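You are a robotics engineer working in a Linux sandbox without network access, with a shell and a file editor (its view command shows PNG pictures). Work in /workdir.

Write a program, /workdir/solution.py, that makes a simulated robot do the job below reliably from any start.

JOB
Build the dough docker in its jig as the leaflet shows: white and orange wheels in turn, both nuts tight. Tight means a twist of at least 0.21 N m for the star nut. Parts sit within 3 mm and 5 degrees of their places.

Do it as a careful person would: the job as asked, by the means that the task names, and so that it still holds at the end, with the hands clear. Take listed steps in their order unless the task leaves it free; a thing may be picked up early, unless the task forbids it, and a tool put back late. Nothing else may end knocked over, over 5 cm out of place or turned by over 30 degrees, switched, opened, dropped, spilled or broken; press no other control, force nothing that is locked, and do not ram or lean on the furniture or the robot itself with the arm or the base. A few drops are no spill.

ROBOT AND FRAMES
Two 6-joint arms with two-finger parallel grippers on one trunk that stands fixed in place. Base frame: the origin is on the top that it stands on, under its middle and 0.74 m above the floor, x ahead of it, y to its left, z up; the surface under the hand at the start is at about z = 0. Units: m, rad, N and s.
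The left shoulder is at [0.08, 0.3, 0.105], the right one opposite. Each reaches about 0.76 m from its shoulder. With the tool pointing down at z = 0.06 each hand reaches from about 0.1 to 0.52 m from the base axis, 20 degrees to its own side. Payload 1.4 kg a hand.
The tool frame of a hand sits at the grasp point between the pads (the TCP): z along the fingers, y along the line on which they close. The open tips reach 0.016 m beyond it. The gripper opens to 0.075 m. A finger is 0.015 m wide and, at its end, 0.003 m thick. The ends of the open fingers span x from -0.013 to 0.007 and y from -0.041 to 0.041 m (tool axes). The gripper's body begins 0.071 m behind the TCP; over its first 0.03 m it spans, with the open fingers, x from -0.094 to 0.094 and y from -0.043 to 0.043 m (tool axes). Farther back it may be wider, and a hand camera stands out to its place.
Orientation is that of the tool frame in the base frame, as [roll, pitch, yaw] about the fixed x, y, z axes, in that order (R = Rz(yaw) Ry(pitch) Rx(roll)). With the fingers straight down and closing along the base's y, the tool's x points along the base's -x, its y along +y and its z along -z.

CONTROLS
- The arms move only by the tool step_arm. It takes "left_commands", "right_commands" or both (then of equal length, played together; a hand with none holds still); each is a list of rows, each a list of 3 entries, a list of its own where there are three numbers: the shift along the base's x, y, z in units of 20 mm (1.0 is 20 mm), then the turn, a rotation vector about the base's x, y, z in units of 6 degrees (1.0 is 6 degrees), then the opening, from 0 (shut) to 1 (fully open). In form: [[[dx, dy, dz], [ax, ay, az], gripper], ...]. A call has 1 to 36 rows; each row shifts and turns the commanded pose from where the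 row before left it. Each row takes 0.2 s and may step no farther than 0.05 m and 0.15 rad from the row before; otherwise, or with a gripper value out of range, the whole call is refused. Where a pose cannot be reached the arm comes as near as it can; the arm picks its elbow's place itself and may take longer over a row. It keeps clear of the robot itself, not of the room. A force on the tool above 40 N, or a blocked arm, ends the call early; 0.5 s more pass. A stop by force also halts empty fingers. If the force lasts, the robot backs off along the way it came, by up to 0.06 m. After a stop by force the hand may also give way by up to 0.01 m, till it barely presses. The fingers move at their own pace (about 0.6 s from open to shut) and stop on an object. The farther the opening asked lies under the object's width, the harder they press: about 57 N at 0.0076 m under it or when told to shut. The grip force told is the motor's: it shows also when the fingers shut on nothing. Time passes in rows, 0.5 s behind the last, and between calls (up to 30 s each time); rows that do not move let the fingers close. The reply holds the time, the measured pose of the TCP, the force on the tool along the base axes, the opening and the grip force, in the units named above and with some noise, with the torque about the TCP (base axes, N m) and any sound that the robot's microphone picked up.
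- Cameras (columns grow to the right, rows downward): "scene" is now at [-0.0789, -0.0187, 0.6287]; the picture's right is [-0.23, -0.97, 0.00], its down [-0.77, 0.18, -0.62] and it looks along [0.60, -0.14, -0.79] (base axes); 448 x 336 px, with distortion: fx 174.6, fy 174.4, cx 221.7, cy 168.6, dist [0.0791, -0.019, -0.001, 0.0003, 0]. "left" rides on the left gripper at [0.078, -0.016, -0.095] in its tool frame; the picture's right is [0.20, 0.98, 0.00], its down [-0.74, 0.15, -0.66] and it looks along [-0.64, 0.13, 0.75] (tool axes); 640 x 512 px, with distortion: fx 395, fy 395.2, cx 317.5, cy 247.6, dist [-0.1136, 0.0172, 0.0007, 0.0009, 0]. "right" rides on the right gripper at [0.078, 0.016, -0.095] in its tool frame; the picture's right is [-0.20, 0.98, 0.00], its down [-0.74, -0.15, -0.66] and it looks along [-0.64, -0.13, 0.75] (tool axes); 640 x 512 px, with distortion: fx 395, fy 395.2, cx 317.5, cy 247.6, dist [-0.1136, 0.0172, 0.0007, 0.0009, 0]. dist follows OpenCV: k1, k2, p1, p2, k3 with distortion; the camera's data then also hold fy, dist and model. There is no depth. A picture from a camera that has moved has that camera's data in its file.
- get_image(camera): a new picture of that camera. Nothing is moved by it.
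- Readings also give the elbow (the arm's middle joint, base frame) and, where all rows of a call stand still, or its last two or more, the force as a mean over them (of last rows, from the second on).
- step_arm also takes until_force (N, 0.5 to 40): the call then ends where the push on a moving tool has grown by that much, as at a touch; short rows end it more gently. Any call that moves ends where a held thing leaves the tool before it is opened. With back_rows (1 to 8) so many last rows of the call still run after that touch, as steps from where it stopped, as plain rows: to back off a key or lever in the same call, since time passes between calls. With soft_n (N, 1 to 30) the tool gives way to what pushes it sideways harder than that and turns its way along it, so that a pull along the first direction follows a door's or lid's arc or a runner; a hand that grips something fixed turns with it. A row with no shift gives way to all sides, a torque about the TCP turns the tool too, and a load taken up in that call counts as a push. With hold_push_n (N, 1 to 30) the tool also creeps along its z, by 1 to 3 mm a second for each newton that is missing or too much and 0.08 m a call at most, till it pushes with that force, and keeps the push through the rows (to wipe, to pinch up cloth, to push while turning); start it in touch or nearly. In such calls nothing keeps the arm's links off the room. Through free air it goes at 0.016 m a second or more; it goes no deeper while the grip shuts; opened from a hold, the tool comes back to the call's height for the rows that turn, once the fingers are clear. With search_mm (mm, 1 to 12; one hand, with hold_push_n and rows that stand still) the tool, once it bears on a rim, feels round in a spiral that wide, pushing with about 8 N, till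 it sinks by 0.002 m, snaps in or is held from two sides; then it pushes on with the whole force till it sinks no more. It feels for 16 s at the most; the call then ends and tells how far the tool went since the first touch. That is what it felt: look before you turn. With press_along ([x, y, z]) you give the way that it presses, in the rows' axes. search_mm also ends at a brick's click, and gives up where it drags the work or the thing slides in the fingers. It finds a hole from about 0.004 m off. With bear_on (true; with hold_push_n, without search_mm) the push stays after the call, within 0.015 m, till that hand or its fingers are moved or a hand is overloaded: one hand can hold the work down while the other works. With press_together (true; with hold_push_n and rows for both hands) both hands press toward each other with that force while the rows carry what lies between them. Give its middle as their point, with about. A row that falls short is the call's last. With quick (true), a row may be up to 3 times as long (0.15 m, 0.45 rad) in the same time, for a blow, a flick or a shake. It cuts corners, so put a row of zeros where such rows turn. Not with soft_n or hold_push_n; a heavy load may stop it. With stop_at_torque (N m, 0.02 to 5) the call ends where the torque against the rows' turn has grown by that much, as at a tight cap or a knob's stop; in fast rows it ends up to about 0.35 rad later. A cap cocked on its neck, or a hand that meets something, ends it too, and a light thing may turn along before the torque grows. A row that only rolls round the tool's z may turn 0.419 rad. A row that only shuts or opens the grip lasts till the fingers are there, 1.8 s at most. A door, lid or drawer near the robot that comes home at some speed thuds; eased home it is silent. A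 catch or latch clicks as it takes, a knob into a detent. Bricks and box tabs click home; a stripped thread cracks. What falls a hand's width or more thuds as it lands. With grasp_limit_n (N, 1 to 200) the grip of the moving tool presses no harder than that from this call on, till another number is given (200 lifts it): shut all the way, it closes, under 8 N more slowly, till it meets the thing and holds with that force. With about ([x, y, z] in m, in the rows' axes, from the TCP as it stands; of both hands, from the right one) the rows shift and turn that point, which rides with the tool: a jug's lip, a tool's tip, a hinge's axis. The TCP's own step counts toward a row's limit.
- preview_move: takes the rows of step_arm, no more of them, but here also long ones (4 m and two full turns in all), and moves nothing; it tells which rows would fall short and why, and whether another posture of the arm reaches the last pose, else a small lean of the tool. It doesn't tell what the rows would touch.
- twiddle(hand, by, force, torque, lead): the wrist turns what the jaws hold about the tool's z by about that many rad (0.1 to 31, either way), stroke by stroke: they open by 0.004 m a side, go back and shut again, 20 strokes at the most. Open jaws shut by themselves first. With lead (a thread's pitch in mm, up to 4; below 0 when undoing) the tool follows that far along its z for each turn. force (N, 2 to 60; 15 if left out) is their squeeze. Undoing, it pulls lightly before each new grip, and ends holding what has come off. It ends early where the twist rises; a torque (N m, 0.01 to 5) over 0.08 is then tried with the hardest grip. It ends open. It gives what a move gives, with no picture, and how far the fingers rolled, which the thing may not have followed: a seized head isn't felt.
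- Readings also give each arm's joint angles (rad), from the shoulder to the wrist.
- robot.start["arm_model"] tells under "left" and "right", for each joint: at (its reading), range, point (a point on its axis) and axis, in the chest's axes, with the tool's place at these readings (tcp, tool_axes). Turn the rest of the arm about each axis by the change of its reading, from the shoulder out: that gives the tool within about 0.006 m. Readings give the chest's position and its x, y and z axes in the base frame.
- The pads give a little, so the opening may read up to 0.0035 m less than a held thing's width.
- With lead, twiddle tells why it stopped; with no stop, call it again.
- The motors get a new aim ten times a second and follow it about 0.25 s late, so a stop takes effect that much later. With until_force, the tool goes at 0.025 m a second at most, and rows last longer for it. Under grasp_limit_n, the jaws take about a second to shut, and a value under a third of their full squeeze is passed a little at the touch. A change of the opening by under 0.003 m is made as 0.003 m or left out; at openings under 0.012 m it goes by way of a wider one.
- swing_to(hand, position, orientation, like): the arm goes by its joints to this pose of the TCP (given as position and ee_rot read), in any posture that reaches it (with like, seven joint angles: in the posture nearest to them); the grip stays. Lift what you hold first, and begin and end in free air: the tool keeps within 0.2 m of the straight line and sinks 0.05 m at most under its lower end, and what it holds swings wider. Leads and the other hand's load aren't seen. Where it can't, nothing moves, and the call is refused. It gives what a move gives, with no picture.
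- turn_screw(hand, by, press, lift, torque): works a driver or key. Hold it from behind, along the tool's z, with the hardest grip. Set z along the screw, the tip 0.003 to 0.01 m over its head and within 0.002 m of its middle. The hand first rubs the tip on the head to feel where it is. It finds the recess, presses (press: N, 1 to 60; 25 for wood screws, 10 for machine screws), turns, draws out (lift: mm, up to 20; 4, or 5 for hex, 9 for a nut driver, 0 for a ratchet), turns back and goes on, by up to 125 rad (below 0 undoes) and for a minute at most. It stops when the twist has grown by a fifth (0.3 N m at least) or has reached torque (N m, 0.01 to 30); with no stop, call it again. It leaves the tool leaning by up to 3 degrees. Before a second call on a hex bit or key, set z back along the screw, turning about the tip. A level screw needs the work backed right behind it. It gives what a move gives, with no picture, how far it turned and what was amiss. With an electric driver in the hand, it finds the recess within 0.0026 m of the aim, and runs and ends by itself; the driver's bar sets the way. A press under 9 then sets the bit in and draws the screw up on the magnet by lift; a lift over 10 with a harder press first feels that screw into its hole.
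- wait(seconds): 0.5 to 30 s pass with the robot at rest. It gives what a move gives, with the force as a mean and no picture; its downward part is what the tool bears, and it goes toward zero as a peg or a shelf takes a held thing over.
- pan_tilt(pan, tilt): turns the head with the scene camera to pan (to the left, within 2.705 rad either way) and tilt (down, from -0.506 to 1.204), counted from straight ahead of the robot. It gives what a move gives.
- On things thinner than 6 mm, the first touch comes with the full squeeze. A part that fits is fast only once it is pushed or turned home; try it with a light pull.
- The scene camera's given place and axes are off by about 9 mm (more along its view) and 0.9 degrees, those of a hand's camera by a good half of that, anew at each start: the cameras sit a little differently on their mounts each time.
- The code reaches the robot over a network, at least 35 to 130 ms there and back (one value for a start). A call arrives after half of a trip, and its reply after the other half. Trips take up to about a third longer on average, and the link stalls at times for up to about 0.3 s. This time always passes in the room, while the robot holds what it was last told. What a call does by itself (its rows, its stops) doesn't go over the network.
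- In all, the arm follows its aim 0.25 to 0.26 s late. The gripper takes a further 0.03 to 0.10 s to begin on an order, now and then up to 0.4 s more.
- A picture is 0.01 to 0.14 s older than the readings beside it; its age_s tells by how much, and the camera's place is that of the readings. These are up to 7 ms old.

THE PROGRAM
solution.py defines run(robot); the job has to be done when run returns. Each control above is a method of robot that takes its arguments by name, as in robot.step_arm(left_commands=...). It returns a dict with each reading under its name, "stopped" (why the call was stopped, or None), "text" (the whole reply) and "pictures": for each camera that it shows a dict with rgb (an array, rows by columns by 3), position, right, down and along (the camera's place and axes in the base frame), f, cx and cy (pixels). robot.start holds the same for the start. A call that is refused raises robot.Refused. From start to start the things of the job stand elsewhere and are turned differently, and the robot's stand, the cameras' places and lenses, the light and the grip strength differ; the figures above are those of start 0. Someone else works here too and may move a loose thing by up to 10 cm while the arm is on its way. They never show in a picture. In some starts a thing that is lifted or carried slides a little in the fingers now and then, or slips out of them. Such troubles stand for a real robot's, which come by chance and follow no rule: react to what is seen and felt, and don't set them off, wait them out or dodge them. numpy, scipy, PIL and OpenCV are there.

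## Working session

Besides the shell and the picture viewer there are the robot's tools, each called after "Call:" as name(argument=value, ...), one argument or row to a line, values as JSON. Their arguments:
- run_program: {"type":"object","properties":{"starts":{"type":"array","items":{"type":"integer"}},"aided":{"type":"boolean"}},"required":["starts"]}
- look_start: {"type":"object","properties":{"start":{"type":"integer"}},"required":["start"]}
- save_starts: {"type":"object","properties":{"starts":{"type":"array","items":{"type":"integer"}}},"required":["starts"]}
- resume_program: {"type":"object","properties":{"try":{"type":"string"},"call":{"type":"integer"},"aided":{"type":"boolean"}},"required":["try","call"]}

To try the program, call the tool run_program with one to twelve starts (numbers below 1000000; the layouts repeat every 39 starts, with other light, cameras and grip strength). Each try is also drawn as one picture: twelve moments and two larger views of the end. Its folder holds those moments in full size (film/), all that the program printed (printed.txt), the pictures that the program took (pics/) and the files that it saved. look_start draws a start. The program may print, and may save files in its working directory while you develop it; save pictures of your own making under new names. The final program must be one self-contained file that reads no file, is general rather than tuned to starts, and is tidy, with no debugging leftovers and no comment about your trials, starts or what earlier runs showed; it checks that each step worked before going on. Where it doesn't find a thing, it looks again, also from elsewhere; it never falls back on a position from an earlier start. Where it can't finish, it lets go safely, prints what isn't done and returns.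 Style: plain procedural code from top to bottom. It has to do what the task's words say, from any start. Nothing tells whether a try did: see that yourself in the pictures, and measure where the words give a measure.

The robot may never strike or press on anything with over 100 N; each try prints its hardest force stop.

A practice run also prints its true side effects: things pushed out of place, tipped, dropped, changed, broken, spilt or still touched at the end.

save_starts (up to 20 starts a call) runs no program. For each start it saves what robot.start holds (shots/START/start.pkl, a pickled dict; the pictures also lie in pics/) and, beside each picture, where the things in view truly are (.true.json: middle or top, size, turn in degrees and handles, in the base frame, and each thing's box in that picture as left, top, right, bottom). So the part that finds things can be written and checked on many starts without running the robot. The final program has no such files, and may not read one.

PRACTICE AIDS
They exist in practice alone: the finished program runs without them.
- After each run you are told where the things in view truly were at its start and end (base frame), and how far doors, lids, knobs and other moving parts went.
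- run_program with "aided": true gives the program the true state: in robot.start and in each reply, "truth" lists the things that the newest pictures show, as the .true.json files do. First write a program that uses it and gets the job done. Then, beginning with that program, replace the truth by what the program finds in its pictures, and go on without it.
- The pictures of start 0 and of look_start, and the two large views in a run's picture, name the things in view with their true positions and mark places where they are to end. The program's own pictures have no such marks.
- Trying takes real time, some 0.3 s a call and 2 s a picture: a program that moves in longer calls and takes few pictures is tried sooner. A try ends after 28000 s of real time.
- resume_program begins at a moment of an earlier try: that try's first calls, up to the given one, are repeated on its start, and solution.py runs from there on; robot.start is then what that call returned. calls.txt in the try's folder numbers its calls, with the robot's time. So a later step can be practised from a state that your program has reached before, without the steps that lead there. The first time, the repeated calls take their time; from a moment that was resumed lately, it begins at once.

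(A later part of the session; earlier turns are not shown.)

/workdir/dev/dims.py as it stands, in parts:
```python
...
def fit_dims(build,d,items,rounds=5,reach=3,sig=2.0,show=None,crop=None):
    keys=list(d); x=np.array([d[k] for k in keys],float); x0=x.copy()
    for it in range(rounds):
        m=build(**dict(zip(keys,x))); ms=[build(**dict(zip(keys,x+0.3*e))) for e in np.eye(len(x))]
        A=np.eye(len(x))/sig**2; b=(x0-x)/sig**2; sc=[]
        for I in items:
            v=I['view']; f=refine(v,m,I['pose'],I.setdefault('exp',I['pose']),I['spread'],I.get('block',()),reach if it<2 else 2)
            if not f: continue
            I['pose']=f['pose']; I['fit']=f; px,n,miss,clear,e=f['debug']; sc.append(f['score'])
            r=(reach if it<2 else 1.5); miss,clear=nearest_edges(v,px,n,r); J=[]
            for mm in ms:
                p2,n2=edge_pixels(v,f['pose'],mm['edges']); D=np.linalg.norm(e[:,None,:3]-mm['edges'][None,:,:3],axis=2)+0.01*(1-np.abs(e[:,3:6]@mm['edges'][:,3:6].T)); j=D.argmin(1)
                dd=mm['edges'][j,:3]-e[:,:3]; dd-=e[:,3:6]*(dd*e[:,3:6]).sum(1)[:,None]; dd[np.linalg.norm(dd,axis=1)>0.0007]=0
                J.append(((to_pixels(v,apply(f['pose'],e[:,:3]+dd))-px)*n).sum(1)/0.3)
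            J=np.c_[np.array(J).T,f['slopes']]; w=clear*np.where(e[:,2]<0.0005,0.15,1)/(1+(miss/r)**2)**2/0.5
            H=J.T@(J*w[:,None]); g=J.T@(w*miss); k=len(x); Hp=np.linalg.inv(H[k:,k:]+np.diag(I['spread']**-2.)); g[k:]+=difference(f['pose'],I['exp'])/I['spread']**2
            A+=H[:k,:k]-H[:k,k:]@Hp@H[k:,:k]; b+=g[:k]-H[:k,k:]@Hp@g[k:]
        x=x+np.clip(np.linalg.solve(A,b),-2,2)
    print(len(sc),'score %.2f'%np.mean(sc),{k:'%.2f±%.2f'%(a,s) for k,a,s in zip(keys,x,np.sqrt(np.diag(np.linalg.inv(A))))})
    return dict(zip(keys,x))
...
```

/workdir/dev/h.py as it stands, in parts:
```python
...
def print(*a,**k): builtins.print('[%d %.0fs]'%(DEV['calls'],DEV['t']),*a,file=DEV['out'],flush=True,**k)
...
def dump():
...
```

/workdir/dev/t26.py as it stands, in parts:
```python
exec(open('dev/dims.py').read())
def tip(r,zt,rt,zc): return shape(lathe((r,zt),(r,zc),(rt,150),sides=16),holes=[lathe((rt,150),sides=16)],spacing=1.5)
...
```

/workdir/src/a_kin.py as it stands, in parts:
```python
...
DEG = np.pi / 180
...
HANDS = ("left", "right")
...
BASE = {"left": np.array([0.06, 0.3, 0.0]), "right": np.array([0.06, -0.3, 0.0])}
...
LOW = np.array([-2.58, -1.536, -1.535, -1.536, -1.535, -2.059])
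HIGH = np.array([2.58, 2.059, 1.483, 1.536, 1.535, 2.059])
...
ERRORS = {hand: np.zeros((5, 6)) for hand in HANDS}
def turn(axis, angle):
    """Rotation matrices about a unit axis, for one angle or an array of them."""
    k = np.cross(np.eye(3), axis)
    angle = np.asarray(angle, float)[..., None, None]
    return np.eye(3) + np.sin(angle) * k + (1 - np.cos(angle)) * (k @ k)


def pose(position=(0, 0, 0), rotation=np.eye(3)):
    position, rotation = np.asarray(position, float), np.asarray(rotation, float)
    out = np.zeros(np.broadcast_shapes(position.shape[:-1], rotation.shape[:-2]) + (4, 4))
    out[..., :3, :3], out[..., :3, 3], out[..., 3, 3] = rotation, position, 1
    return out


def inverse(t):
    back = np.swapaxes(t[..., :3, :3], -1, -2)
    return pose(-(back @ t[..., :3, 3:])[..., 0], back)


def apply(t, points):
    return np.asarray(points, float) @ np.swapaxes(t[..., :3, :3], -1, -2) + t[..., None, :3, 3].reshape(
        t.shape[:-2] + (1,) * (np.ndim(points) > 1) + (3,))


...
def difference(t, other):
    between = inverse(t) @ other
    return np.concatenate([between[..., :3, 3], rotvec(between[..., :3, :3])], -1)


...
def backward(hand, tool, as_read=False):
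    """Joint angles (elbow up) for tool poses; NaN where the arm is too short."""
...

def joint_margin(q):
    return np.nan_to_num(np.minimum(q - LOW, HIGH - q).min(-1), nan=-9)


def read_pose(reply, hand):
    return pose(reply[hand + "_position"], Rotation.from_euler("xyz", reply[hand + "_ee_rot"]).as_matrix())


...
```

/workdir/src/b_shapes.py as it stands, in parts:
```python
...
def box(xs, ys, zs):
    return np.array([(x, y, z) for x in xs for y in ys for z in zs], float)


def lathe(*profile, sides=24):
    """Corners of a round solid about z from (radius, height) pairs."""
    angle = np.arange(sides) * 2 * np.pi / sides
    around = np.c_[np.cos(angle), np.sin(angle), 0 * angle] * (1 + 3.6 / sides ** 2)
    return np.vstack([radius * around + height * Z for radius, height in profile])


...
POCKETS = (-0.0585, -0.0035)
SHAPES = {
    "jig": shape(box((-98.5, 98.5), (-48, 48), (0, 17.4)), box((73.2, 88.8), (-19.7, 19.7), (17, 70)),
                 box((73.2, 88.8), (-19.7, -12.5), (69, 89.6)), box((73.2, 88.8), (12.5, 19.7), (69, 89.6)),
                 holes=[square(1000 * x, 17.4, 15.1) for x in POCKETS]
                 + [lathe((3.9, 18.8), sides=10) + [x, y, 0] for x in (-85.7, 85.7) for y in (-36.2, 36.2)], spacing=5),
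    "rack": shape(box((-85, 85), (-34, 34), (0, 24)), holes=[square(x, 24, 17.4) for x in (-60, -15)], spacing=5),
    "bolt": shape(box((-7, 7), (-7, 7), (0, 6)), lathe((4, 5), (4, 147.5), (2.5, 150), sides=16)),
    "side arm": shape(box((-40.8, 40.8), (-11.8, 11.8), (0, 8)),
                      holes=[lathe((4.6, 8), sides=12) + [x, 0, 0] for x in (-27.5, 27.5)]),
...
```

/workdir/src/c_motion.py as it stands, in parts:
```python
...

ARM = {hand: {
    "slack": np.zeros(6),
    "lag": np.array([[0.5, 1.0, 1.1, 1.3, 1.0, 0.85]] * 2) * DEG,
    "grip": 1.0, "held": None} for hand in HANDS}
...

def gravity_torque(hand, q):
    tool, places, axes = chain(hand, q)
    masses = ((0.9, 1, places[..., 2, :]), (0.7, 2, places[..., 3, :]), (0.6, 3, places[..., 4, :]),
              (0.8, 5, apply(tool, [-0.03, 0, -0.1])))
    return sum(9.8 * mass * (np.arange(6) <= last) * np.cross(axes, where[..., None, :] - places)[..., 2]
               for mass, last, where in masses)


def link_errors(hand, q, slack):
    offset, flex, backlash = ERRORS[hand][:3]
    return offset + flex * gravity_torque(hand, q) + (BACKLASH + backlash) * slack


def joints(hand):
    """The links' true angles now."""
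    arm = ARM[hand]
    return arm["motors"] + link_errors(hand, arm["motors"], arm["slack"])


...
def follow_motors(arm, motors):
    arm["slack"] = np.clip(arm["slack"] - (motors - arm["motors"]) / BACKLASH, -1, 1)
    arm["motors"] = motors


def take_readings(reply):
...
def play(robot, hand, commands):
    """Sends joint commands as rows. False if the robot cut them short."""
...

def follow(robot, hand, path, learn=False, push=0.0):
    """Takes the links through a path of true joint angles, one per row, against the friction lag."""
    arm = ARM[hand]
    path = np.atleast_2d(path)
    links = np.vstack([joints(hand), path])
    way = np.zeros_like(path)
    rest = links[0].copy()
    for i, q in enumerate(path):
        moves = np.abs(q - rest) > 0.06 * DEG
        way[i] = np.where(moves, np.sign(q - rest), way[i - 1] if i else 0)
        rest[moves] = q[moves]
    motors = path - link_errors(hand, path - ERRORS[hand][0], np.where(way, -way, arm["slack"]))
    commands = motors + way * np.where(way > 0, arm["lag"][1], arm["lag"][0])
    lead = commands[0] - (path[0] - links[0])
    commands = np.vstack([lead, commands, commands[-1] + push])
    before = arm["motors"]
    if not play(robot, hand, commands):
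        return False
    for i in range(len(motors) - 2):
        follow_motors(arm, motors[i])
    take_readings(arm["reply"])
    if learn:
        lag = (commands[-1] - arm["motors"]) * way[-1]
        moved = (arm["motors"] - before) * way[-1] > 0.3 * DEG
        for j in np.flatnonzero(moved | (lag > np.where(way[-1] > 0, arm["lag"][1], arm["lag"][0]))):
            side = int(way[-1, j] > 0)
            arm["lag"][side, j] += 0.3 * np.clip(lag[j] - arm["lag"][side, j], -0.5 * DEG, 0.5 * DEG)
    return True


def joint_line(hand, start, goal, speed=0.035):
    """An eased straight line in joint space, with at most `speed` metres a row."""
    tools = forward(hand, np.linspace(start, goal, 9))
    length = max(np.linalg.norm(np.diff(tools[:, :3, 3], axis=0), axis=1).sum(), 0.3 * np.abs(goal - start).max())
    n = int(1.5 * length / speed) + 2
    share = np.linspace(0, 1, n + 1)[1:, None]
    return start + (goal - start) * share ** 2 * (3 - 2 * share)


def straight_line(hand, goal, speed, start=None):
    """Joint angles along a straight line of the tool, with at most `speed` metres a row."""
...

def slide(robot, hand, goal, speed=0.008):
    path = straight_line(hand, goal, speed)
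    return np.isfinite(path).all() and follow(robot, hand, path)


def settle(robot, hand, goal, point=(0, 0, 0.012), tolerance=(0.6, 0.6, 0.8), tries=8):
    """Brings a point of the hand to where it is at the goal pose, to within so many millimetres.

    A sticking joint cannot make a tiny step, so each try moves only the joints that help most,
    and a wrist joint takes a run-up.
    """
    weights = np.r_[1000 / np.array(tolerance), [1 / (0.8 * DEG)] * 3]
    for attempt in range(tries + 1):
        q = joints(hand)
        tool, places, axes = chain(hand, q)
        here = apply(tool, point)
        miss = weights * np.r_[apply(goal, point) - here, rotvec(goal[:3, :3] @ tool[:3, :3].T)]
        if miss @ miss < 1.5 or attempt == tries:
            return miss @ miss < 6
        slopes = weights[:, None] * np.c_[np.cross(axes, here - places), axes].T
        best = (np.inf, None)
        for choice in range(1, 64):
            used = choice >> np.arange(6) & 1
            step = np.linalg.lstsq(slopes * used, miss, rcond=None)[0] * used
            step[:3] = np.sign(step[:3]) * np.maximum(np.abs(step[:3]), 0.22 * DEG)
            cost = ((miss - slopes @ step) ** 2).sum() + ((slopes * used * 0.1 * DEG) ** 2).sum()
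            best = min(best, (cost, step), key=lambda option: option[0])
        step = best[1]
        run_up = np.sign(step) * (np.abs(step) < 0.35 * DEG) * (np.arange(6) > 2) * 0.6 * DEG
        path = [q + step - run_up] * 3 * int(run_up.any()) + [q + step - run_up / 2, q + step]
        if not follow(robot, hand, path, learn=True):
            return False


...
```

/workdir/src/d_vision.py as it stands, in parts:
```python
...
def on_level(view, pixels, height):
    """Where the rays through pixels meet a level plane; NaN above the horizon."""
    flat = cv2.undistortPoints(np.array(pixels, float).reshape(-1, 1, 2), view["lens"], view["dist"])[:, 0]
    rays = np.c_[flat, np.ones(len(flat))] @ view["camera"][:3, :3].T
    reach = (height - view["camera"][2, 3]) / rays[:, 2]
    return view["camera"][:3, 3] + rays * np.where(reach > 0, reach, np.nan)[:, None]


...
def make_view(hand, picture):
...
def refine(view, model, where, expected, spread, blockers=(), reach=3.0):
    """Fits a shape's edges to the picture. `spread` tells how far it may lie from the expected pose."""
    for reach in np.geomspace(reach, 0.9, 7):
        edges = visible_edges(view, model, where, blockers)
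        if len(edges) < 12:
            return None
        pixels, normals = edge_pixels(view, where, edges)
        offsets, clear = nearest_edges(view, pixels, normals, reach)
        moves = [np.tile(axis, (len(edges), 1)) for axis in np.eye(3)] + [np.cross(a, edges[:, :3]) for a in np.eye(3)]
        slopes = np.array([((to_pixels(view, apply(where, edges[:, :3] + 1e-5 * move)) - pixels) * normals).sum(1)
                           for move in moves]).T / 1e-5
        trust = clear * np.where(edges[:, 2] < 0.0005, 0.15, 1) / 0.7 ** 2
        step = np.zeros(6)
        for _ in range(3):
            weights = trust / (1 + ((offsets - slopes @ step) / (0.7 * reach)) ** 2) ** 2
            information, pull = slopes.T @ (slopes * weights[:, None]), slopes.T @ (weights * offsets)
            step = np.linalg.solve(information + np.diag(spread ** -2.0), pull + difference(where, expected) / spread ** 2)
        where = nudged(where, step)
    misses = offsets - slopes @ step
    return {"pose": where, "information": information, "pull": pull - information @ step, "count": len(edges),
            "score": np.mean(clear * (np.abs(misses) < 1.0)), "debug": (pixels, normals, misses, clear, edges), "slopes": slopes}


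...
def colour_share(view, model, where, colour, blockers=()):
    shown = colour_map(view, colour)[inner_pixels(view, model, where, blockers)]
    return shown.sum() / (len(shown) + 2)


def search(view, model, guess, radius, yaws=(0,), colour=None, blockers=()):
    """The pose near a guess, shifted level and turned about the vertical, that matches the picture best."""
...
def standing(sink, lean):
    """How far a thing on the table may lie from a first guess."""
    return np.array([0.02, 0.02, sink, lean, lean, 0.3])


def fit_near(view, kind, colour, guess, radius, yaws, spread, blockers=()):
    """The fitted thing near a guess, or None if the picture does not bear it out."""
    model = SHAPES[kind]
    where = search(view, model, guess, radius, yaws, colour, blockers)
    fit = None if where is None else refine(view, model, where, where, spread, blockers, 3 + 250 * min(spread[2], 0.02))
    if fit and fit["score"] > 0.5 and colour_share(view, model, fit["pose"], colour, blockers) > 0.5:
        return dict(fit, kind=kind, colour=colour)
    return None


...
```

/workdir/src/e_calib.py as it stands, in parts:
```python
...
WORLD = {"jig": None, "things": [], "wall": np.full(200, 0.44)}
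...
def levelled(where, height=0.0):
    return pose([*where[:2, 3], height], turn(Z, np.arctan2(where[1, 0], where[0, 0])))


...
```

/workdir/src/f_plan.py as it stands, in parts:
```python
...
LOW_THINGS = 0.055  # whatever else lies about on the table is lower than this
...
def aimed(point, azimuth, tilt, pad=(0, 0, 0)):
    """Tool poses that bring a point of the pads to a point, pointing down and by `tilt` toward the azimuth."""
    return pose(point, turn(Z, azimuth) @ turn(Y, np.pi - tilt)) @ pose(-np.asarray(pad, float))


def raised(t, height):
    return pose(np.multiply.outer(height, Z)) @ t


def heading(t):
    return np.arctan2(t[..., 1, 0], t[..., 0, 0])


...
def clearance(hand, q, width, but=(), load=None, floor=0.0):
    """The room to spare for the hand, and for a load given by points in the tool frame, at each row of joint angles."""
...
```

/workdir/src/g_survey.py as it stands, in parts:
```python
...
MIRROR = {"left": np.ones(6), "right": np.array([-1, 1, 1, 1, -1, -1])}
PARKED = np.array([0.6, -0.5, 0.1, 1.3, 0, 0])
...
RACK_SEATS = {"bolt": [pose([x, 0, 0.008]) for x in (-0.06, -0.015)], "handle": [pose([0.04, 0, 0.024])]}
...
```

View /workdir/dev/m.png

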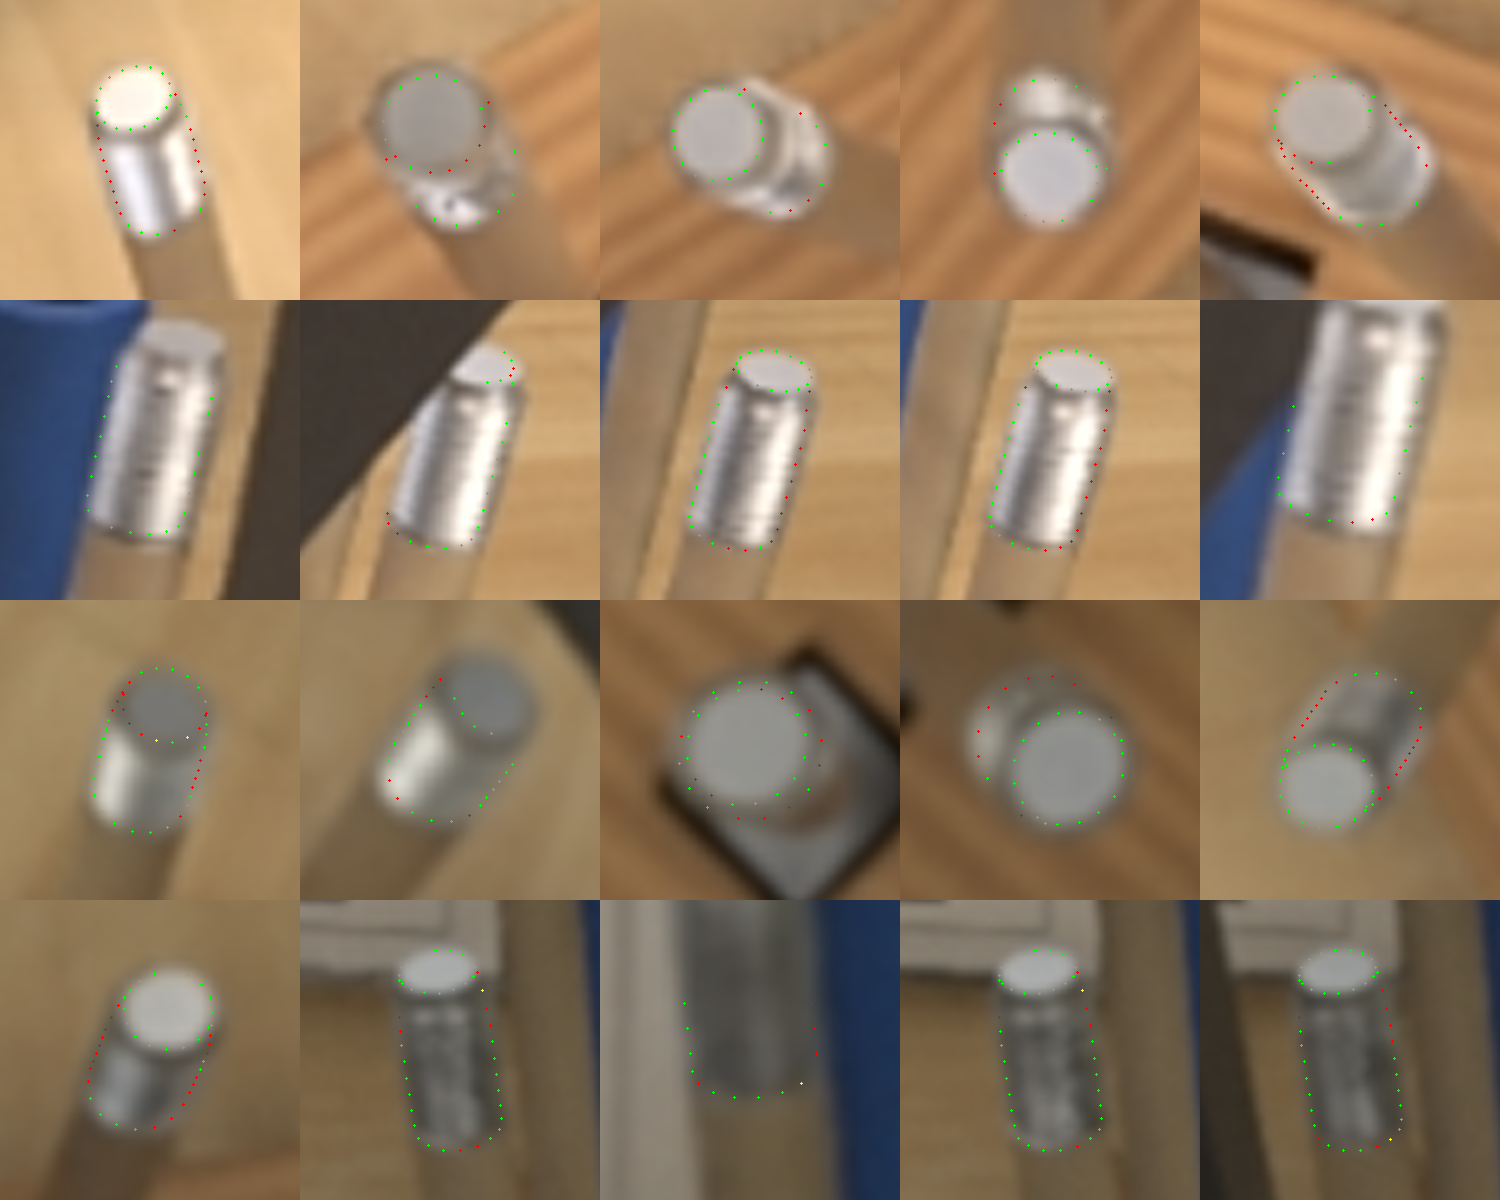

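```bash
cd /workdir && cat > dev/ed.py <<'E'
def sub(f,a,b,n=1):
    f='/workdir/'+f; s=open(f).read(); assert s.count(a)>=1,(f,a); s=s.replace(a,b) if n==0 else s.replace(a,b,n); open(f,'w').write(s)
def cut(f,a,b,new):
    f='/workdir/'+f; s=open(f).read(); i=s.index(a); j=s.index(b,i) if b else len(s); open(f,'w').write(s[:i]+new+s[j:])
E
python3 - <<'E'
exec(open('dev/ed.py').read())
cut('src/a_kin.py','def joint_margin','def read_pose','''def joint_margin(hand, q):
    """How far the joints are from their stops and from a straight elbow."""
    motors = q - ERRORS[hand][0]
    return np.nan_to_num(np.minimum(np.minimum(motors - LOW, HIGH - motors).min(-1), (q[..., 2] + 1.2) / 2), nan=-9)


''')
sub('src/g_survey.py','joint_margin(q)','joint_margin(hand, q)')
sub('src/b_shapes.py','''    "bolt": shape(box((-7, 7), (-7, 7), (0, 6)), lathe((4, 5), (4, 147.5), (2.5, 150), sides=16)),
''','''    "bolt": shape(box((-7, 7), (-7, 7), (0, 6)), lathe((4, 6), (4, 150), sides=16), spacing=2),
    "thread": shape(lathe((3.9, 135.2), (3.9, 149), (3, 150), sides=16), holes=[lathe((3, 150), sides=16)], spacing=1.5),
''')
f='src/c_motion.py'
cut(f,'ARM = {hand','def gravity_torque','''ARM = {hand: {"slack": np.zeros(6), "lag": np.zeros((2, 6)), "grip": 1.0, "held": None} for hand in HANDS}
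BACKLASH = np.array([0.15, 0.04, 0.03, 0.05, 0.08, 0.08]) * DEG
FRICTION = np.array([0.46, 0.5, 0.5, 1.2, 0.92, 0.75]) * DEG


''')
sub(f,'''def joints(hand):''','''def friction_lag(hand, q, way):
    """How far commands must lead joints that move this way (+1, -1 or 0)."""
    load = gravity_torque(hand, q) * [0, 1, 1, 0, 0, 0] * DEG
    return way * (FRICTION + 0.105 * np.abs(load) + np.where(way > 0, *ARM[hand]["lag"])) + 0.03 * load


def joints(hand):''')
cut(f,'def follow(robot','def joint_line','''def follow(robot, hand, path, free=False, boost=0.0):
    """Takes the links through a path of true joint angles, one per row. A move in `free` air teaches the lag."""
    arm = ARM[hand]
    path, start, before = np.atleast_2d(path), joints(hand), arm["motors"]
    way, rest = np.zeros_like(path), start.copy()
    for i, q in enumerate(path):
        moves = np.abs(q - rest) > 0.06 * DEG
        way[i] = np.where(moves, np.sign(q - rest), way[i - 1] if i else 0)
        rest[moves] = q[moves]
    motors = path - link_errors(hand, path - ERRORS[hand][0], np.where(way, -way, arm["slack"]))
    commands = motors + friction_lag(hand, motors, way) + boost * way
    if not play(robot, hand, np.vstack([commands[0] - (path[0] - start), commands, commands[-1]])):
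        return False
    for passed in motors[:-2]:
        follow_motors(arm, passed)
    take_readings(arm["reply"])
    short = (motors[-1] - arm["motors"]) * way[-1] + boost
    moved = (arm["motors"] - before) * way[-1] > 0.3 * DEG
    arm["lag"] += 0.15 * free * moved * np.clip(short, -0.5 * DEG, 0.5 * DEG) * [way[-1] > 0, way[-1] < 0]
    return True


''')
sub(f,'''    weights = np.r_[1000 / np.array(tolerance), [1 / (0.8 * DEG)] * 3]
''','''    weights = np.r_[1000 / np.array(tolerance), [1 / (0.8 * DEG)] * 3]
    boosts = np.zeros((2, 6))
''')
sub(f,'''        if not follow(robot, hand, path, learn=True):
            return False
''','''        if not follow(robot, hand, path, True, np.where(step > 0, *boosts)):
            return False
        short = (q + step - joints(hand)) * np.sign(step)
        boosts += 0.6 * np.clip(short, -0.3 * DEG, 0.3 * DEG) * [step > 0, step < 0]
''')
sub(f,'''def slide(robot, hand, goal, speed=0.008):
    path = straight_line(hand, goal, speed)
    return np.isfinite(path).all() and follow(robot, hand, path)''','''def slide(robot, hand, goal, speed=0.008, free=False):
    path = straight_line(hand, goal, speed)
    return np.isfinite(path).all() and follow(robot, hand, path, free)''')
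f='src/d_vision.py'
sub(f,'''    """Fits a shape's edges to the picture. `spread` tells how far it may lie from the expected pose."""
''','''    """Fits a shape's edges to the picture. The columns of `spread` are ways in which it may be off the expected pose."""
    prior = np.linalg.inv(spread @ spread.T)
''')
sub(f,'information + np.diag(spread ** -2.0), pull + difference(where, expected) / spread ** 2)','information + prior, pull + prior @ difference(where, expected))')
sub(f,'return np.array([0.02, 0.02, sink, lean, lean, 0.3])','return np.diag([0.02, 0.02, sink, lean, lean, 0.3])')
sub(f,'min(spread[2], 0.02)','min(spread[2, 2], 0.02)')
sub('dev/dims.py',"I['spread'],I.get","np.diag(I['spread']),I.get")
E
cat > src/h_grip.py <<'E'


# ---------------------------------------------------------------- choosing how to hold a part

TIP = np.array([0.0057, 0, 0.0155])  # the fingertips' corner on the camera's side, the lowest point of a tilted hand
BOLT_TOP = 0.1614
# width: between the pads; turns: how many turned poses look alike; azimuths, tilts: of the hand, in degrees;
# heights: of the fingertips' corner on the part; past: how far the part's axis lies beyond that corner
GRIPS = {
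    "bolt": dict(width=0.008, turns=4, azimuths=range(0, 360, 15), tilts=(12, 5, 19), heights=(0.086,), past=0.005),
    "side arm": dict(width=0.0237, turns=2, azimuths=(0, 180), tilts=(18, 12, 24, 30, 36, 5), heights=(0.001,), past=0.004),
    "wheel": dict(width=0.03, turns=10, azimuths=range(0, 360, 36), tilts=(22, 16, 28, 34), heights=(0.0135,), past=0.0025),
    "handle": dict(width=0.0176, turns=1, azimuths=range(0, 360, 15), tilts=(35, 30, 40, 45, 50), heights=(0.08, 0.07, 0.09),
                   past=0.003),
    "nut": dict(width=0.029, turns=6, azimuths=range(30, 360, 60), tilts=(22, 16, 28, 34), heights=(0.004,), past=0.003),
}


def spun(t, angle):
    """A pose turned about its own z."""
    return t @ pose(rotation=turn(Z, angle))


def holding(kind, azimuth, tilt, height):
    """Tool poses in the frame of a part that it holds."""
    corner = turn(Z, azimuth) @ (-GRIPS[kind]["past"] * X) + np.multiply.outer(height, Z)
    return aimed(corner, azimuth, tilt, TIP)


def opening(kind):
    return GRIPS[kind]["width"] + 0.012


def hover_height(thing, tool):
    """How far over its grip the hand waits before it takes a thing."""
    model = SHAPES[thing["kind"]]
    top = apply(thing["pose"], model["skin"])[:, 2].max()
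    return max(top + 0.014, LOW_THINGS + 0.004) - apply(tool, TIP)[..., 2]


def entry_height(kind, seat):
    """How far over its seat a part is about to meet its pocket or its bolts."""
    return (0.0174 if kind == "bolt" else BOLT_TOP) - seat[2, 3]


def survey_columns(hand, tools, heights, width, but):
    """Joint margins and room to spare for tool poses (rows) that are raised by several heights (columns)."""
    q = backward(hand, raised(tools[:, None], heights))
    margin = joint_margin(hand, q)
    room = np.full(margin.shape, -1.0)
    able = margin.min(1) > 0.04
    if able.any():
        room[able] = clearance(hand, q[able].reshape(-1, 6), width, but, floor=-0.04).reshape(able.sum(), -1)
    return margin, room


def strain(margin, room):
    """A cost that grows as the joints near their stops and as the room runs out."""
    cost = (0.12 / np.maximum(margin, 0.01)) ** 2 + (0.006 / np.maximum(room + 0.002, 1e-4)) ** 2
    return np.where((margin > 0.04) & (room > 0), cost, np.inf)


def picking_cost(hand, thing, tools):
    lift = np.maximum(hover_height(thing, tools), 0.06)
    margin, room = survey_columns(hand, tools, np.outer(lift, [0, 0.3, 0.6, 1]), opening(thing["kind"]), [thing])
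    return strain(margin.min(1), room.min(1))


def placing_cost(hand, thing, seat, tools):
    """The cost of tool poses that seat a part, and how far above its seat each has to let go of it."""
    kind = thing["kind"]
    top = 0.085 if kind == "bolt" else entry_height(kind, seat) + 0.015
    heights = np.linspace(0, top, int(top / 0.008) + 2)
    margin, room = survey_columns(hand, tools, heights[None], opening(kind), [thing])
    room = np.minimum.accumulate(room[:, ::-1], axis=1)[:, ::-1]
    may_drop = heights < (0.075 if kind in ("wheel", "side arm") else 0.001)
    cost = np.where(may_drop, strain(margin.min(1)[:, None], room) + heights / 0.02, np.inf)
    return cost.min(1), heights[cost.argmin(1)]


def choose_grip(thing, seat):
    """The hand and its pose on a part with which the part is best taken and seated; None if there is none."""
    grip, best = GRIPS[thing["kind"]], (np.inf, None)
    shape = len(grip["azimuths"]), len(grip["tilts"]), len(grip["heights"])
    which = np.indices(shape).reshape(3, -1)
    holds = holding(thing["kind"], np.take(grip["azimuths"], which[0]) * DEG, np.take(grip["tilts"], which[1]) * DEG,
                    np.take(grip["heights"], which[2]))
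    for hand in WORLD["hands"]:
        picking = picking_cost(hand, thing, thing["pose"] @ holds)
        if np.isfinite(picking).any():
            placing = placing_cost(hand, thing, seat, seat @ holds)[0].reshape(grip["turns"], -1).min(0)
            cost = picking + np.tile(placing, grip["turns"]) + 0.2 * (which[1] + which[2])
            if cost.min() < best[0]:
                best = (cost.min(), (hand, holds[cost.argmin()]))
                DEBUG = dict(az=np.take(grip["azimuths"], which[0])[cost.argmin()], tilt=np.take(grip["tilts"], which[1])[cost.argmin()], h=np.take(grip["heights"], which[2])[cost.argmin()], pick=picking[cost.argmin()], cost=cost.min())
                WORLD["debug"] = DEBUG
    return best[1]


def choose_turn(hand, seat):
    """The seat turned as suits the way the part is held, and the height at which to let go; None if nothing suits."""
    thing = ARM[hand]["held"]
    turns = GRIPS[thing["kind"]]["turns"]
    seats = spun(seat, np.arange(turns) * 2 * np.pi / turns)
    cost, drop = placing_cost(hand, thing, seat, seats @ inverse(thing["in hand"]))
    return (seats[cost.argmin()], drop[cost.argmin()]) if np.isfinite(cost.min()) else None


# What goes where, in the leaflet's order: kind, colour, x and z in the jig's frame.
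STEPS = ([("bolt", None, x, 0.0114) for x in POCKETS[::-1]] + [("side arm", "blue", np.mean(POCKETS), 0.0174)]
         + [("wheel", ("white", "orange")[i % 2], POCKETS[0], 0.0254 + 0.022 * i) for i in range(5)]
         + [("handle", "blue", POCKETS[1], 0.0254), ("side arm", "blue", np.mean(POCKETS), 0.1374)]
         + [("nut", "black", x, 0.1454) for x in POCKETS[::-1]])
E
python3 - <<'E'
import json
print(json.dumps(json.load(open('/workdir/shots/33/pics/000_scene.true.json')))[:1500] if __import__('os').path.exists('/workdir/shots/33/pics/000_scene.true.json') else __import__('os').listdir('/workdir/shots/33'))
E
cat dev/tab.py
```

```text
{"time_s": 0.0, "things": [{"name": "long bolt", "centre": [0.281, 0.175, 0.083], "size": [0.014, 0.014, 0.15], "yaw": -104.0, "tilt": 0, "foot_top_z": [0.008, 0.158], "box": [255, 147, 259, 173]}, {"name": "side arm", "centre": [0.294, 0.305, 0.004], "size": [0.082, 0.024, 0.008], "yaw": -108.0, "tilt": 0, "foot_top_z": [0.0, 0.008], "box": [219, 188, 243, 204]}, {"name": "long bolt", "centre": [0.324, 0.164, 0.083], "size": [0.014, 0.014, 0.15], "yaw": -104.0, "tilt": 0, "foot_top_z": [0.008, 0.158], "box": [247, 138, 251, 165]}, {"name": "side arm", "centre": [0.466, 0.287, 0.004], "size": [0.082, 0.024, 0.008], "yaw": -98.0, "tilt": 0, "foot_top_z": [0.0, 0.008], "box": [184, 164, 206, 179]}, {"name": "pin wheel", "centre": [0.202, 0.431, 0.011], "size": [0.057, 0.055, 0.022], "yaw": -28.0, "tilt": 0, "foot_top_z": [0.0, 0.022], "box": [223, 225, 241, 241]}, {"name": "pin wheel", "centre": [0.302, 0.571, 0.011], "size": [0.057, 0.055, 0.022], "yaw": 35.0, "tilt": 0, "foot_top_z": [0.0, 0.022], "box": [167, 240, 186, 255]}, {"name": "pin wheel", "centre": [0.139, 0.531, 0.011], "size": [0.057, 0.055, 0.022], "yaw": 137.0, "tilt":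 0, "foot_top_z": [0.0, 0.022], "box": [219, 258, 239, 275]}, {"name": "pin wheel", "centre": [0.337, 0.695, 0.011], "size": [0.057, 0.055, 0.022], "yaw": -36.0, "tilt": 0, "foot_top_z": [0.0, 0.022], "box": [128, 263, 149, 280]}, {"name": "pin wheel", "centre": [0.402, 0.575, 0.011], "size": [0.057, 0.055, 0.022], "yaw": -83.0, "tilt": 0, "foot_to
import pickle, json, numpy as np, cv2, glob
for s in range(40):
    d=pickle.load(open(f'shots/{s}/start.pkl','rb'))
    th={}
    for f in glob.glob(f'shots/{s}/pics/*.true.json'):
        for t in json.load(open(f))['things']:
            th[(t['name'],tuple(t['centre']))]=t
    print('==',s,d.get('head pan, tilt'),np.round(d['left_position'],2),np.round(d['right_position'],2))
    names={}
    for (n,c),t in th.items(): names.setdefault(n,[]).append(t)
    for n in sorted(names):
        if n in('long bolt','side arm','pin wheel','star nut','docker handle','bolt rack','dough docker leaflet') or 'jig' in n:
            print('  ',n,' '.join('(%.3f %.3f %d)'%(t['centre'][0],t['centre'][1],t['yaw']) for t in names[n]))
    print('   other',[n for n in names if n not in ('long bolt','side arm','pin wheel','star nut','docker handle','bolt rack','dough docker leaflet')][:0])
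```

```bash
cd /workdir && cat > dev/lay.py <<'E'
exec(open('dev/ld.py').read())
import json
L={}
for s in range(39):
    st=pickle.load(open(f'shots/{s}/start.pkl','rb')); th={}
    for f in glob.glob(f'shots/{s}/pics/*.true.json'):
        for t in json.load(open(f))['things']: th[(t['name'],tuple(t['centre']))]=t
    p=dict(st['pictures']['scene']); im=np.zeros((512,640,3),np.uint8); im[:336,:448]=p['rgb']; p['rgb']=im
    ARM['left'].pop('table',None); ARM['left']['width']=0.075; v=make_view('left',p)
    v['camera']=pose(p['position'],Rotation.from_matrix(np.array([p['right'],p['down'],p['along']]).T).as_matrix())
    leaf=[t for t in th.values() if t['name']=='dough docker leaflet'][0]
    best=None
    for yaw in range(-30,31,3):
        g=pose([leaf['centre'][0]-.22,leaf['centre'][1],0],turn(Z,yaw*DEG)); P=search(v,SHAPES['jig'],g,0.09,[0],'brown')
        f=refine(v,SHAPES['jig'],P,P,standing(.005,.02))
        if f:
            sc=f['score']*colour_share(v,SHAPES['jig'],f['pose'],'brown')
            if not best or sc>best[0]: best=(sc,f['pose'])
    L[s]=dict(things=list(th.values()),jig=levelled(best[1]),leaf=leaf)
    n=lambda k:sum(t['name']==k for t in th.values())
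    print(s,'%.2f'%best[0],best[1][:2,3]*1000,'%.0f'%(np.arctan2(best[1][1,0],best[1][0,0])/DEG),'leaf',leaf['centre'][:2],leaf['yaw'],[n(k) for k in('long bolt','side arm','pin wheel','star nut','docker handle','bolt rack')])
pickle.dump(L,open('dev/layouts.pkl','wb'))
E
python3 dev/lay.py
```

```text
0 0.30 [467.93 -62.85] 19 leaf [0.588, 0.04] -91.0 [2, 2, 5, 2, 1, 1]Traceback (most recent call last):
  File "/workdir/dev/lay.py", line 11, in <module>
    leaf=[t for t in th.values() if t['name']=='dough docker leaflet'][0]
         ~~~~~~~~~~~~~~~~~~~~~~~~~~~~~~~~~~~~~~~~~~~~~~~~~~~~~~~~~~~~~^^^
IndexError: list index out of range
```

```bash
cd /workdir && python3 - <<'E'
exec(open('dev/ed.py').read())
cut('dev/lay.py',"    leaf=[t","pickle.dump",'''    leaf=([t for t in th.values() if t['name']=='dough docker leaflet']+[None])[0]
    ours=np.array([t['centre'] for t in th.values() if t['name'] in('side arm','pin wheel','star nut')])
    rgb=st['pictures']['scene']['rgb'].astype(float); r,g,b=cv2.GaussianBlur(rgb,(0,0),1).transpose(2,0,1)
    yy,xx=np.mgrid[:336,:448]; P=on_level(v,np.c_[xx.ravel(),yy.ravel()],0.018).reshape(336,448,3)
    roi=(P[...,0]>.22)&(P[...,0]<.44)&(abs(P[...,1]-ours[:,1].mean())<.2); t=np.median(rgb[roi],axis=0)
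    m=roi&(g<.6*t[1])&(r/g>0.93*t[0]/t[1])&(b/g>1.03*t[2]/t[1])&(r>b)
    m=cv2.morphologyEx(m.astype(np.uint8),cv2.MORPH_OPEN,np.ones((4,4))); n,lab,stt,_=cv2.connectedComponentsWithStats(m)
    if n>1:
        Q=P[lab==1+stt[1:,4].argmax()]; x=np.percentile(Q[:,0],2)+.098; y=np.median(Q[Q[:,0]<x,1])
    else: Q=[]; x=.36; y=ours[:,1].mean()
    L[s]=dict(things=list(th.values()),jig=pose([x,y,0]),leaf=leaf)
    n=lambda k:sum(t['name']==k for t in th.values())
    print(s,len(Q),np.array([x,y,ours[:,1].mean()]),'leaf',leaf and (leaf['centre'][:2],leaf['yaw']),[n(k) for k in('long bolt','side arm','pin wheel','star nut','docker handle','bolt rack')])
''')
E
python3 dev/lay.py
```

```text
0 597 [ 0.38 -0.08 -0.03] leaf ([0.588, 0.04], -91.0) [2, 2, 5, 2, 1, 1]
1 0 [0.36 0.05 0.05] leaf None [2, 2, 4, 2, 1, 1]
2 1162 [0.38 0.42 0.48] leaf None [2, 2, 5, 2, 1, 0]
3 2427 [0.37 0.03 0.06] leaf None [2, 2, 5, 2, 1, 1]
4 1350 [0.38 0.31 0.37] leaf None [2, 2, 4, 2, 1, 1]
5 840 [0.38 0.32 0.31] leaf ([0.632, 0.335], -88.0) [2, 1, 5, 2, 1, 0]
6 930 [0.4  0.36 0.41] leaf ([0.59, 0.371], -86.0) [2, 2, 5, 2, 1, 0]
7 1085 [0.37 0.33 0.32] leaf None [2, 2, 5, 2, 1, 0]
8 1199 [0.36 0.32 0.41] leaf None [2, 2, 5, 2, 1, 0]
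9 818 [0.38 0.36 0.32] leaf None [2, 2, 5, 2, 1, 0]
10 1261 [ 0.38 -0.07 -0.06] leaf ([0.634, -0.07], -90.0) [2, 2, 5, 2, 1, 1]
11 1184 [0.37 0.06 0.04] leaf None [2, 2, 5, 2, 1, 1]
12 995 [0.38 0.33 0.37] leaf ([0.624, 0.322], -89.0) [2, 2, 5, 2, 0, 0]
13 453 [0.37 0.39 0.43] leaf None [2, 2, 5, 2, 1, 0]
14 580 [0.4  0.36 0.43] leaf None [2, 2, 5, 2, 1, 0]
15 1402 [0.37 0.32 0.39] leaf None [2, 2, 5, 2, 1, 0]
16 338 [ 0.45  0.05 -0.09] leaf None [2, 2, 4, 2, 1, 1]
17 763 [0.39 0.3  0.33] leaf None [2, 2, 5, 2, 1, 0]
18 1942 [0.37 0.02 0.12] leaf ([0.634, 0.03], -90.0) [2, 1, 5, 1, 1, 1]
19 0 [0.36 0.07 0.07] leaf None [2, 2, 4, 2, 1, 1]
20 28 [0.4  0.27 0.32] leaf None [2, 2, 5, 2, 0, 0]
21 1281 [ 0.38  0.02 -0.  ] leaf None [2, 2, 5, 2, 1, 1]
22 0 [ 0.36 -0.02 -0.02] leaf ([0.634, -0.07], -90.0) [2, 2, 3, 2, 1, 1]
23 1534 [0.37 0.33 0.38] leaf None [2, 2, 4, 2, 1, 0]
24 461 [0.4  0.02 0.02] leaf None [2, 2, 5, 2, 1, 1]
25 801 [0.37 0.4  0.33] leaf None [2, 2, 3, 2, 1, 1]
26 1047 [0.38 0.05 0.04] leaf None [2, 2, 5, 2, 1, 1]
27 553 [ 0.38 -0.    0.12] leaf None [2, 2, 5, 1, 1, 1]
28 1827 [0.34 0.44 0.46] leaf None [2, 2, 5, 2, 1, 1]
29 1394 [0.38 0.3  0.38] leaf None [2, 2, 5, 2, 1, 0]
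30 2095 [0.36 0.02 0.06] leaf None [2, 2, 5, 2, 1, 1]
31 213 [0.35 0.03 0.06] leaf None [2, 2, 4, 2, 1, 1]
32 1368 [0.39 0.3  0.42] leaf None [2, 2, 5, 2, 1, 0]
33 1110 [0.35 0.45 0.44] leaf None [2, 2, 5, 2, 1, 1]
34 1144 [0.39 0.02 0.04] leaf None [2, 2, 5, 2, 1, 1]
35 1428 [0.37 0.29 0.35] leaf None [2, 2, 5, 2, 1, 0]
36 437 [0.37 0.3  0.34] leaf ([0.632, 0.332], -93.0) [2, 2, 3, 2, 1, 0]
37 1183 [0.36 0.42 0.49] leaf None [2, 2, 5, 2, 1, 0]
38 1007 [0.39 0.42 0.53] leaf None [2, 2, 5, 2, 1, 0]
```

```bash
cd /workdir && cat > dev/t27.py <<'E'
exec(open('dev/ld.py').read())
L=pickle.load(open('dev/layouts.pkl','rb'))
def setup(s):
    l=L[s]; WORLD['jig']=l['jig'].copy(); WORLD['jig'][0,3]=min(WORLD['jig'][0,3],.385); T=WORLD['things']; T.clear(); WORLD['wall'][:]=0.7
    y=l['jig'][1,3]; WORLD['wall'][int((y+1-.2)*100):int((y+1+.2)*100)]=l['leaf']['centre'][0]-.09 if l['leaf'] else .535
    WORLD['hands']=[h for h in HANDS if np.linalg.norm(WORLD['jig'][:3,3]-BASE[h])<.6]
    for h in HANDS: ARM[h]['motors']=MIRROR[h]*PARKED; ARM[h]['width']=.04
    B=sorted([t for t in l['things'] if t['name']=='long bolt'],key=lambda t:t['centre'][0]); R=pose([*B[0]['centre'][:2],0],turn(Z,(B[0]['yaw']+90)*DEG))@pose([.06,0,0])
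    T.append(dict(kind='rack',colour='wood',pose=R))
    for k,c in(('bolt',None),('handle','blue')): T+=[dict(kind=k,colour=c,pose=R@x) for x in RACK_SEATS[k]]
    for t in l['things']:
        k={'side arm':'side arm','pin wheel':'wheel','star nut':'nut'}.get(t['name'])
        if k: T.append(dict(kind=k,colour=None,pose=pose([*t['centre'][:2],0],turn(Z,t['yaw']*DEG))))
if __name__=='__main__':
  for s in map(int,sys.argv[1:]) if sys.argv[1:] else range(39):
    setup(s); out=[]; t0=time.time()
    for kind,col,x,z in STEPS:
        seat=WORLD['jig']@pose([x,0,z]); c=[t for t in WORLD['things'] if t['kind']==kind and 'done' not in t]
        if not c: WORLD['things'].append(dict(kind=kind,pose=seat,done=1)); out.append('-'); continue
        t=c[0]; p=choose_grip(t,seat)
        if p:
            h=p[0]; t['in hand']=inverse(p[1]); ARM[h]['held']=t; r=choose_turn(h,seat); ARM[h]['held']=None; d=WORLD['debug']
            out.append('%s%s%d/%.0f'%(kind[0],h[0].upper(),d['tilt'],d['cost'])+('d%.0f'%(r[1]*1000) if r[1] else ''))
        else: out.append('%s!!!(%.2f %.2f %.0f)'%(kind[0],*t['pose'][:2,3],heading(t['pose'])/DEG))
        t['pose']=seat; t['done']=1
    print(s,'%.2f'%WORLD['jig'][1,3],' '.join(out),'%.0fs'%(time.time()-t0),flush=True)
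E
timeout 570 python3 dev/t27.py
```

```text
0 -0.08 bR19/1 bR19/1 s!!!(0.34 -0.18 -81) wR22/4d56 wR22/3d38 wR22/2d15 wL28/2 wL28/2 hR35/2 sR18/2 nR22/1 n!!!(0.50 -0.26 146) 3s
1 0.05 b!!!(0.27 -0.20 0) bR19/3 s!!!(0.23 0.02 -61) wL22/4d56 wL22/3d38 wL22/1d15 wL22/1 - hL50/2 sL18/2 n!!!(0.45 -0.08 141) nR22/2 3s
2 0.42 bL19/1 bL19/1 s!!!(0.26 0.33 -101) w!!!(0.12 0.38 74) wL22/3d38 w!!!(0.51 0.66 -133) wL22/1 wL22/0 hL35/1 sL18/1 nL22/1 nL22/1 3s
3 0.03 b!!!(0.28 -0.19 -6) bR19/2 s!!!(0.45 0.14 -102) wL22/4d56 wL22/3d38 wL22/2d15 wL22/1 wL22/1 hR50/2 s!!!(0.48 -0.13 -66) nL22/2 nL22/1 4s
4 0.31 bL19/1 bL19/1 s!!!(0.43 0.17 -24) w!!!(0.17 0.36 -32) wL22/2d38 wL28/3d15 wL22/0 - hL35/1 s!!!(0.49 0.04 -132) nL22/7 nL22/1 3s
5 0.32 bL19/1 bL19/1 s!!!(0.53 -0.01 77) wL22/4d64 wL22/2d38 wL22/1d15 wL22/1 wL22/0 hL35/1 - nL22/1 nL16/3 3s
6 0.36 bL19/1 bL19/1 s!!!(0.36 0.25 -2) wL22/4d64 wL22/3d38 wL22/1d15 wL22/0 wL22/0 hL35/1 s!!!(0.41 0.42 -2) nL22/1 nL22/1 3s
7 0.33 bL19/2 bL19/1 s!!!(0.36 0.20 -114) wL22/4d64 wL22/3d38 wL22/1d15 wL22/0 wL22/1 hL35/1 sL18/1 nL22/1 nL22/2 3s
8 0.32 bL19/1 bL19/1 s!!!(0.19 0.30 4) wL22/4d64 wL22/3d38 wL22/1d15 wL22/0 wL22/0 hL35/1 sL18/1 nL22/1 nL22/1 3s
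9 0.36 bL19/1 bL19/1 s!!!(0.38 0.22 -157) wL22/4d64 wL16/6d38 wL22/2d15 wL22/1 wL22/0 hL35/1 sL18/1 nL22/1 nL22/1 3s
10 -0.07 bR19/2 bR19/1 s!!!(0.39 -0.21 46) wR22/4d56 wR22/3d38 wL28/3d15 wR22/1 wR22/0 hR35/2 sR18/1 nR22/1 nR22/1 3s
11 0.06 b!!!(0.25 -0.20 2) b!!!(0.29 -0.20 2) s!!!(0.17 -0.07 99) wL22/4d56 wL22/3d38 wL22/2d15 wL22/1 wL22/0 hL50/2 s!!!(0.28 -0.29 -20) nL22/1 nL22/1 4s
12 0.33 bL19/2 bL19/1 s!!!(0.39 0.23 108) wL22/4d64 wL22/2d38 wL22/2d15 wL22/0 wL22/0 hL35/1 sL12/3 nL22/1 nL22/1 3s
13 0.39 bL19/2 bL19/1 s!!!(0.35 0.09 -27) wL22/4d64 wL22/3d38 wL22/1d15 wL22/1 wL22/1 hL35/1 s!!!(0.47 0.27 119) nL22/1 n!!!(0.47 0.34 -24) 3s
14 0.36 bL19/1 bL19/1 s!!!(0.19 0.42 119) wL22/4d64 wL22/2d38 wL22/1d15 wL22/0 wL22/0 hL35/1 sL18/1 n!!!(0.30 0.44 -126) nL22/1 3s
15 0.32 bL19/4 bL19/1 s!!!(0.38 0.22 -4) wL22/4d64 wL22/3d38 wL22/1d15 wL22/0 wL22/1 hL35/1 s!!!(0.49 0.41 108) n!!!(0.50 0.23 -164) nL22/1 3s
16 0.05 b!!!(0.29 -0.19 -16) b!!!(0.34 -0.20 -16) s!!!(0.20 -0.30 100) wL22/4d56 wL22/3d38 w!!!(0.41 0.05 -169) wL22/1 - hR50/2 sL18/2 n!!!(0.49 -0.16 -20) nR22/3 3s
17 0.30 bL19/1 bL19/1 s!!!(0.21 0.23 168) wL22/4d64 wL22/2d38 wL22/1d15 wL22/0 wL22/0 hL35/1 s!!!(0.53 0.02 -2) nL16/11 n!!!(0.30 0.22 -73) 3s
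18 0.02 bL19/3 bR19/1 s!!!(0.52 -0.27 -114) wL22/4d56 w!!!(0.17 0.30 -168) wL22/2d15 wL22/1 wL22/1 hR50/1 - nL22/1 - 4s
19 0.07 bL19/9 b!!!(0.23 -0.15 -20) s!!!(0.43 -0.09 127) wL22/4d56 wL22/3d38 wL22/2d15 w!!!(0.33 0.11 -123) - hR50/2 s!!!(0.56 -0.28 -142) n!!!(0.24 0.14 -81) n!!!(0.43 0.12 -110) 4s
20 0.27 bL19/1 bL19/1 s!!!(0.20 0.23 37) wL22/4d64 wL22/2d38 wL22/1d15 wL22/1 wL22/0 hL35/1 sL18/1 nL22/2 nL22/1 3s
21 0.02 b!!!(0.36 -0.23 0) bR19/2 s!!!(0.47 -0.09 -23) wL22/4d56 wL22/3d38 wL22/2d15 wL22/1 wL22/1 hR50/2 sL24/7 nR22/4 n!!!(0.49 0.01 -104) 2s
22 -0.02 bR19/2 bR19/1 s!!!(0.24 -0.30 169) wR22/4d64 wL22/3d38 wL22/2d15 - - hR45/2 sR24/7 n!!!(0.09 -0.05 46) nL22/1 3s
23 0.33 bL19/1 bL19/1 s!!!(0.41 -0.01 160) wL22/4d64 wL22/3d38 wL22/1d15 wL28/2 - hL35/1 sL18/1 nL22/1 nL16/2 3s
24 0.02 b!!!(0.27 -0.16 5) bR19/2 s!!!(0.33 -0.31 24) wL22/4d56 wL22/3d38 wL22/2d15 wL22/1 wL22/1 hR50/2 s!!!(0.47 -0.12 48) nR22/5 nL22/1 4s
25 0.40 bL19/3 bL19/2 s!!!(0.20 0.12 -172) wL22/4d64 wL28/8d38 wL22/1d15 - - hL35/1 sL18/1 nL22/1 nL22/2 3s
26 0.05 b!!!(0.23 -0.19 10) bR19/7 s!!!(0.45 0.12 173) wL22/4d56 wL22/3d38 wL22/2d15 wL22/1 wR28/2 hL50/2 sL18/2 nL22/1 nR22/2 4s
27 -0.00 bR19/6 bR19/1 s!!!(0.15 -0.03 111) wL22/4d56 wL22/3d38 wL22/2d15 wL22/1 wL22/1 hR45/2 sR24/7 nR22/1 - 3s
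28 0.44 bL19/1 bL19/1 s!!!(0.55 0.12 79) wL22/4d56 wL22/3d38 wL22/2d15 wL22/1 wL22/2 hL35/1 sL18/6 nL22/1 nL22/1 3s
29 0.30 bL19/1 bL19/1 s!!!(0.16 0.27 -112) wL22/4d64 wL22/2d38 wL22/1d15 wL22/1 wL22/0 hL35/1 sL18/1 n!!!(0.50 0.28 -169) nL22/1 3s
30 0.02 bR19/8 bR19/1 s!!!(0.34 -0.31 11) wL22/4d56 wL22/3d38 wL22/2d15 wL22/1 wL22/1 hR50/1 sL24/7 nR22/2 nR22/1 4s
31 0.03 b!!!(0.21 -0.16 -15) bR19/2 s!!!(0.37 -0.28 167) wL22/4d56 wL22/3d38 wL22/1d15 wL22/1 - hR50/1 s!!!(0.47 -0.08 -101) nL22/1 nL22/1 4s
32 0.30 bL19/1 bL19/1 s!!!(0.23 0.27 104) wL22/4d64 wL22/2d38 wL22/1d15 wL22/0 wL22/0 hL35/1 sL18/1 nL22/1 nL22/1 3s
33 0.45 bL19/1 bL19/1 s!!!(0.29 0.30 -108) wL22/4d56 wL22/3d38 wL22/2d15 wL22/1 wL22/1 hL35/1 sL18/1 nL22/1 nL22/1 3s
34 0.02 b!!!(0.29 -0.21 1) bR19/2 s!!!(0.33 -0.08 -92) wL22/4d56 wL22/3d38 wL22/2d15 wL22/1 wR22/1 hR50/2 sL24/7 nL22/1 nL22/1 4s
35 0.29 bL19/1 bL19/1 s!!!(0.18 0.27 168) wL22/4d64 wL22/3d38 wL22/1d15 wL22/0 wL22/1 hL35/1 sL18/2 nL22/1 n!!!(0.26 0.26 26) 3s
36 0.30 bL19/1 bL19/1 s!!!(0.38 0.20 -174) wL22/4d64 wL22/3d38 wL22/1d15 - - hL35/1 sL18/1 nL22/1 nL22/1 3s
37 0.42 bL19/1 bL19/1 s!!!(0.43 0.61 103) wL22/4d64 wL22/3d38 wL22/1d15 wL22/1 wL22/1 hL35/1 sL18/1 nL22/1 n!!!(0.15 0.34 -168) 3s
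38 0.42 bL19/1 bL19/1 s!!!(0.45 0.24 -70) wL22/4d64 wL28/4d38 wL22/1d15 wL22/1 wL22/0 hL35/1 sL18/1 nL22/1 n!!!(0.13 0.35 15) 3s
```

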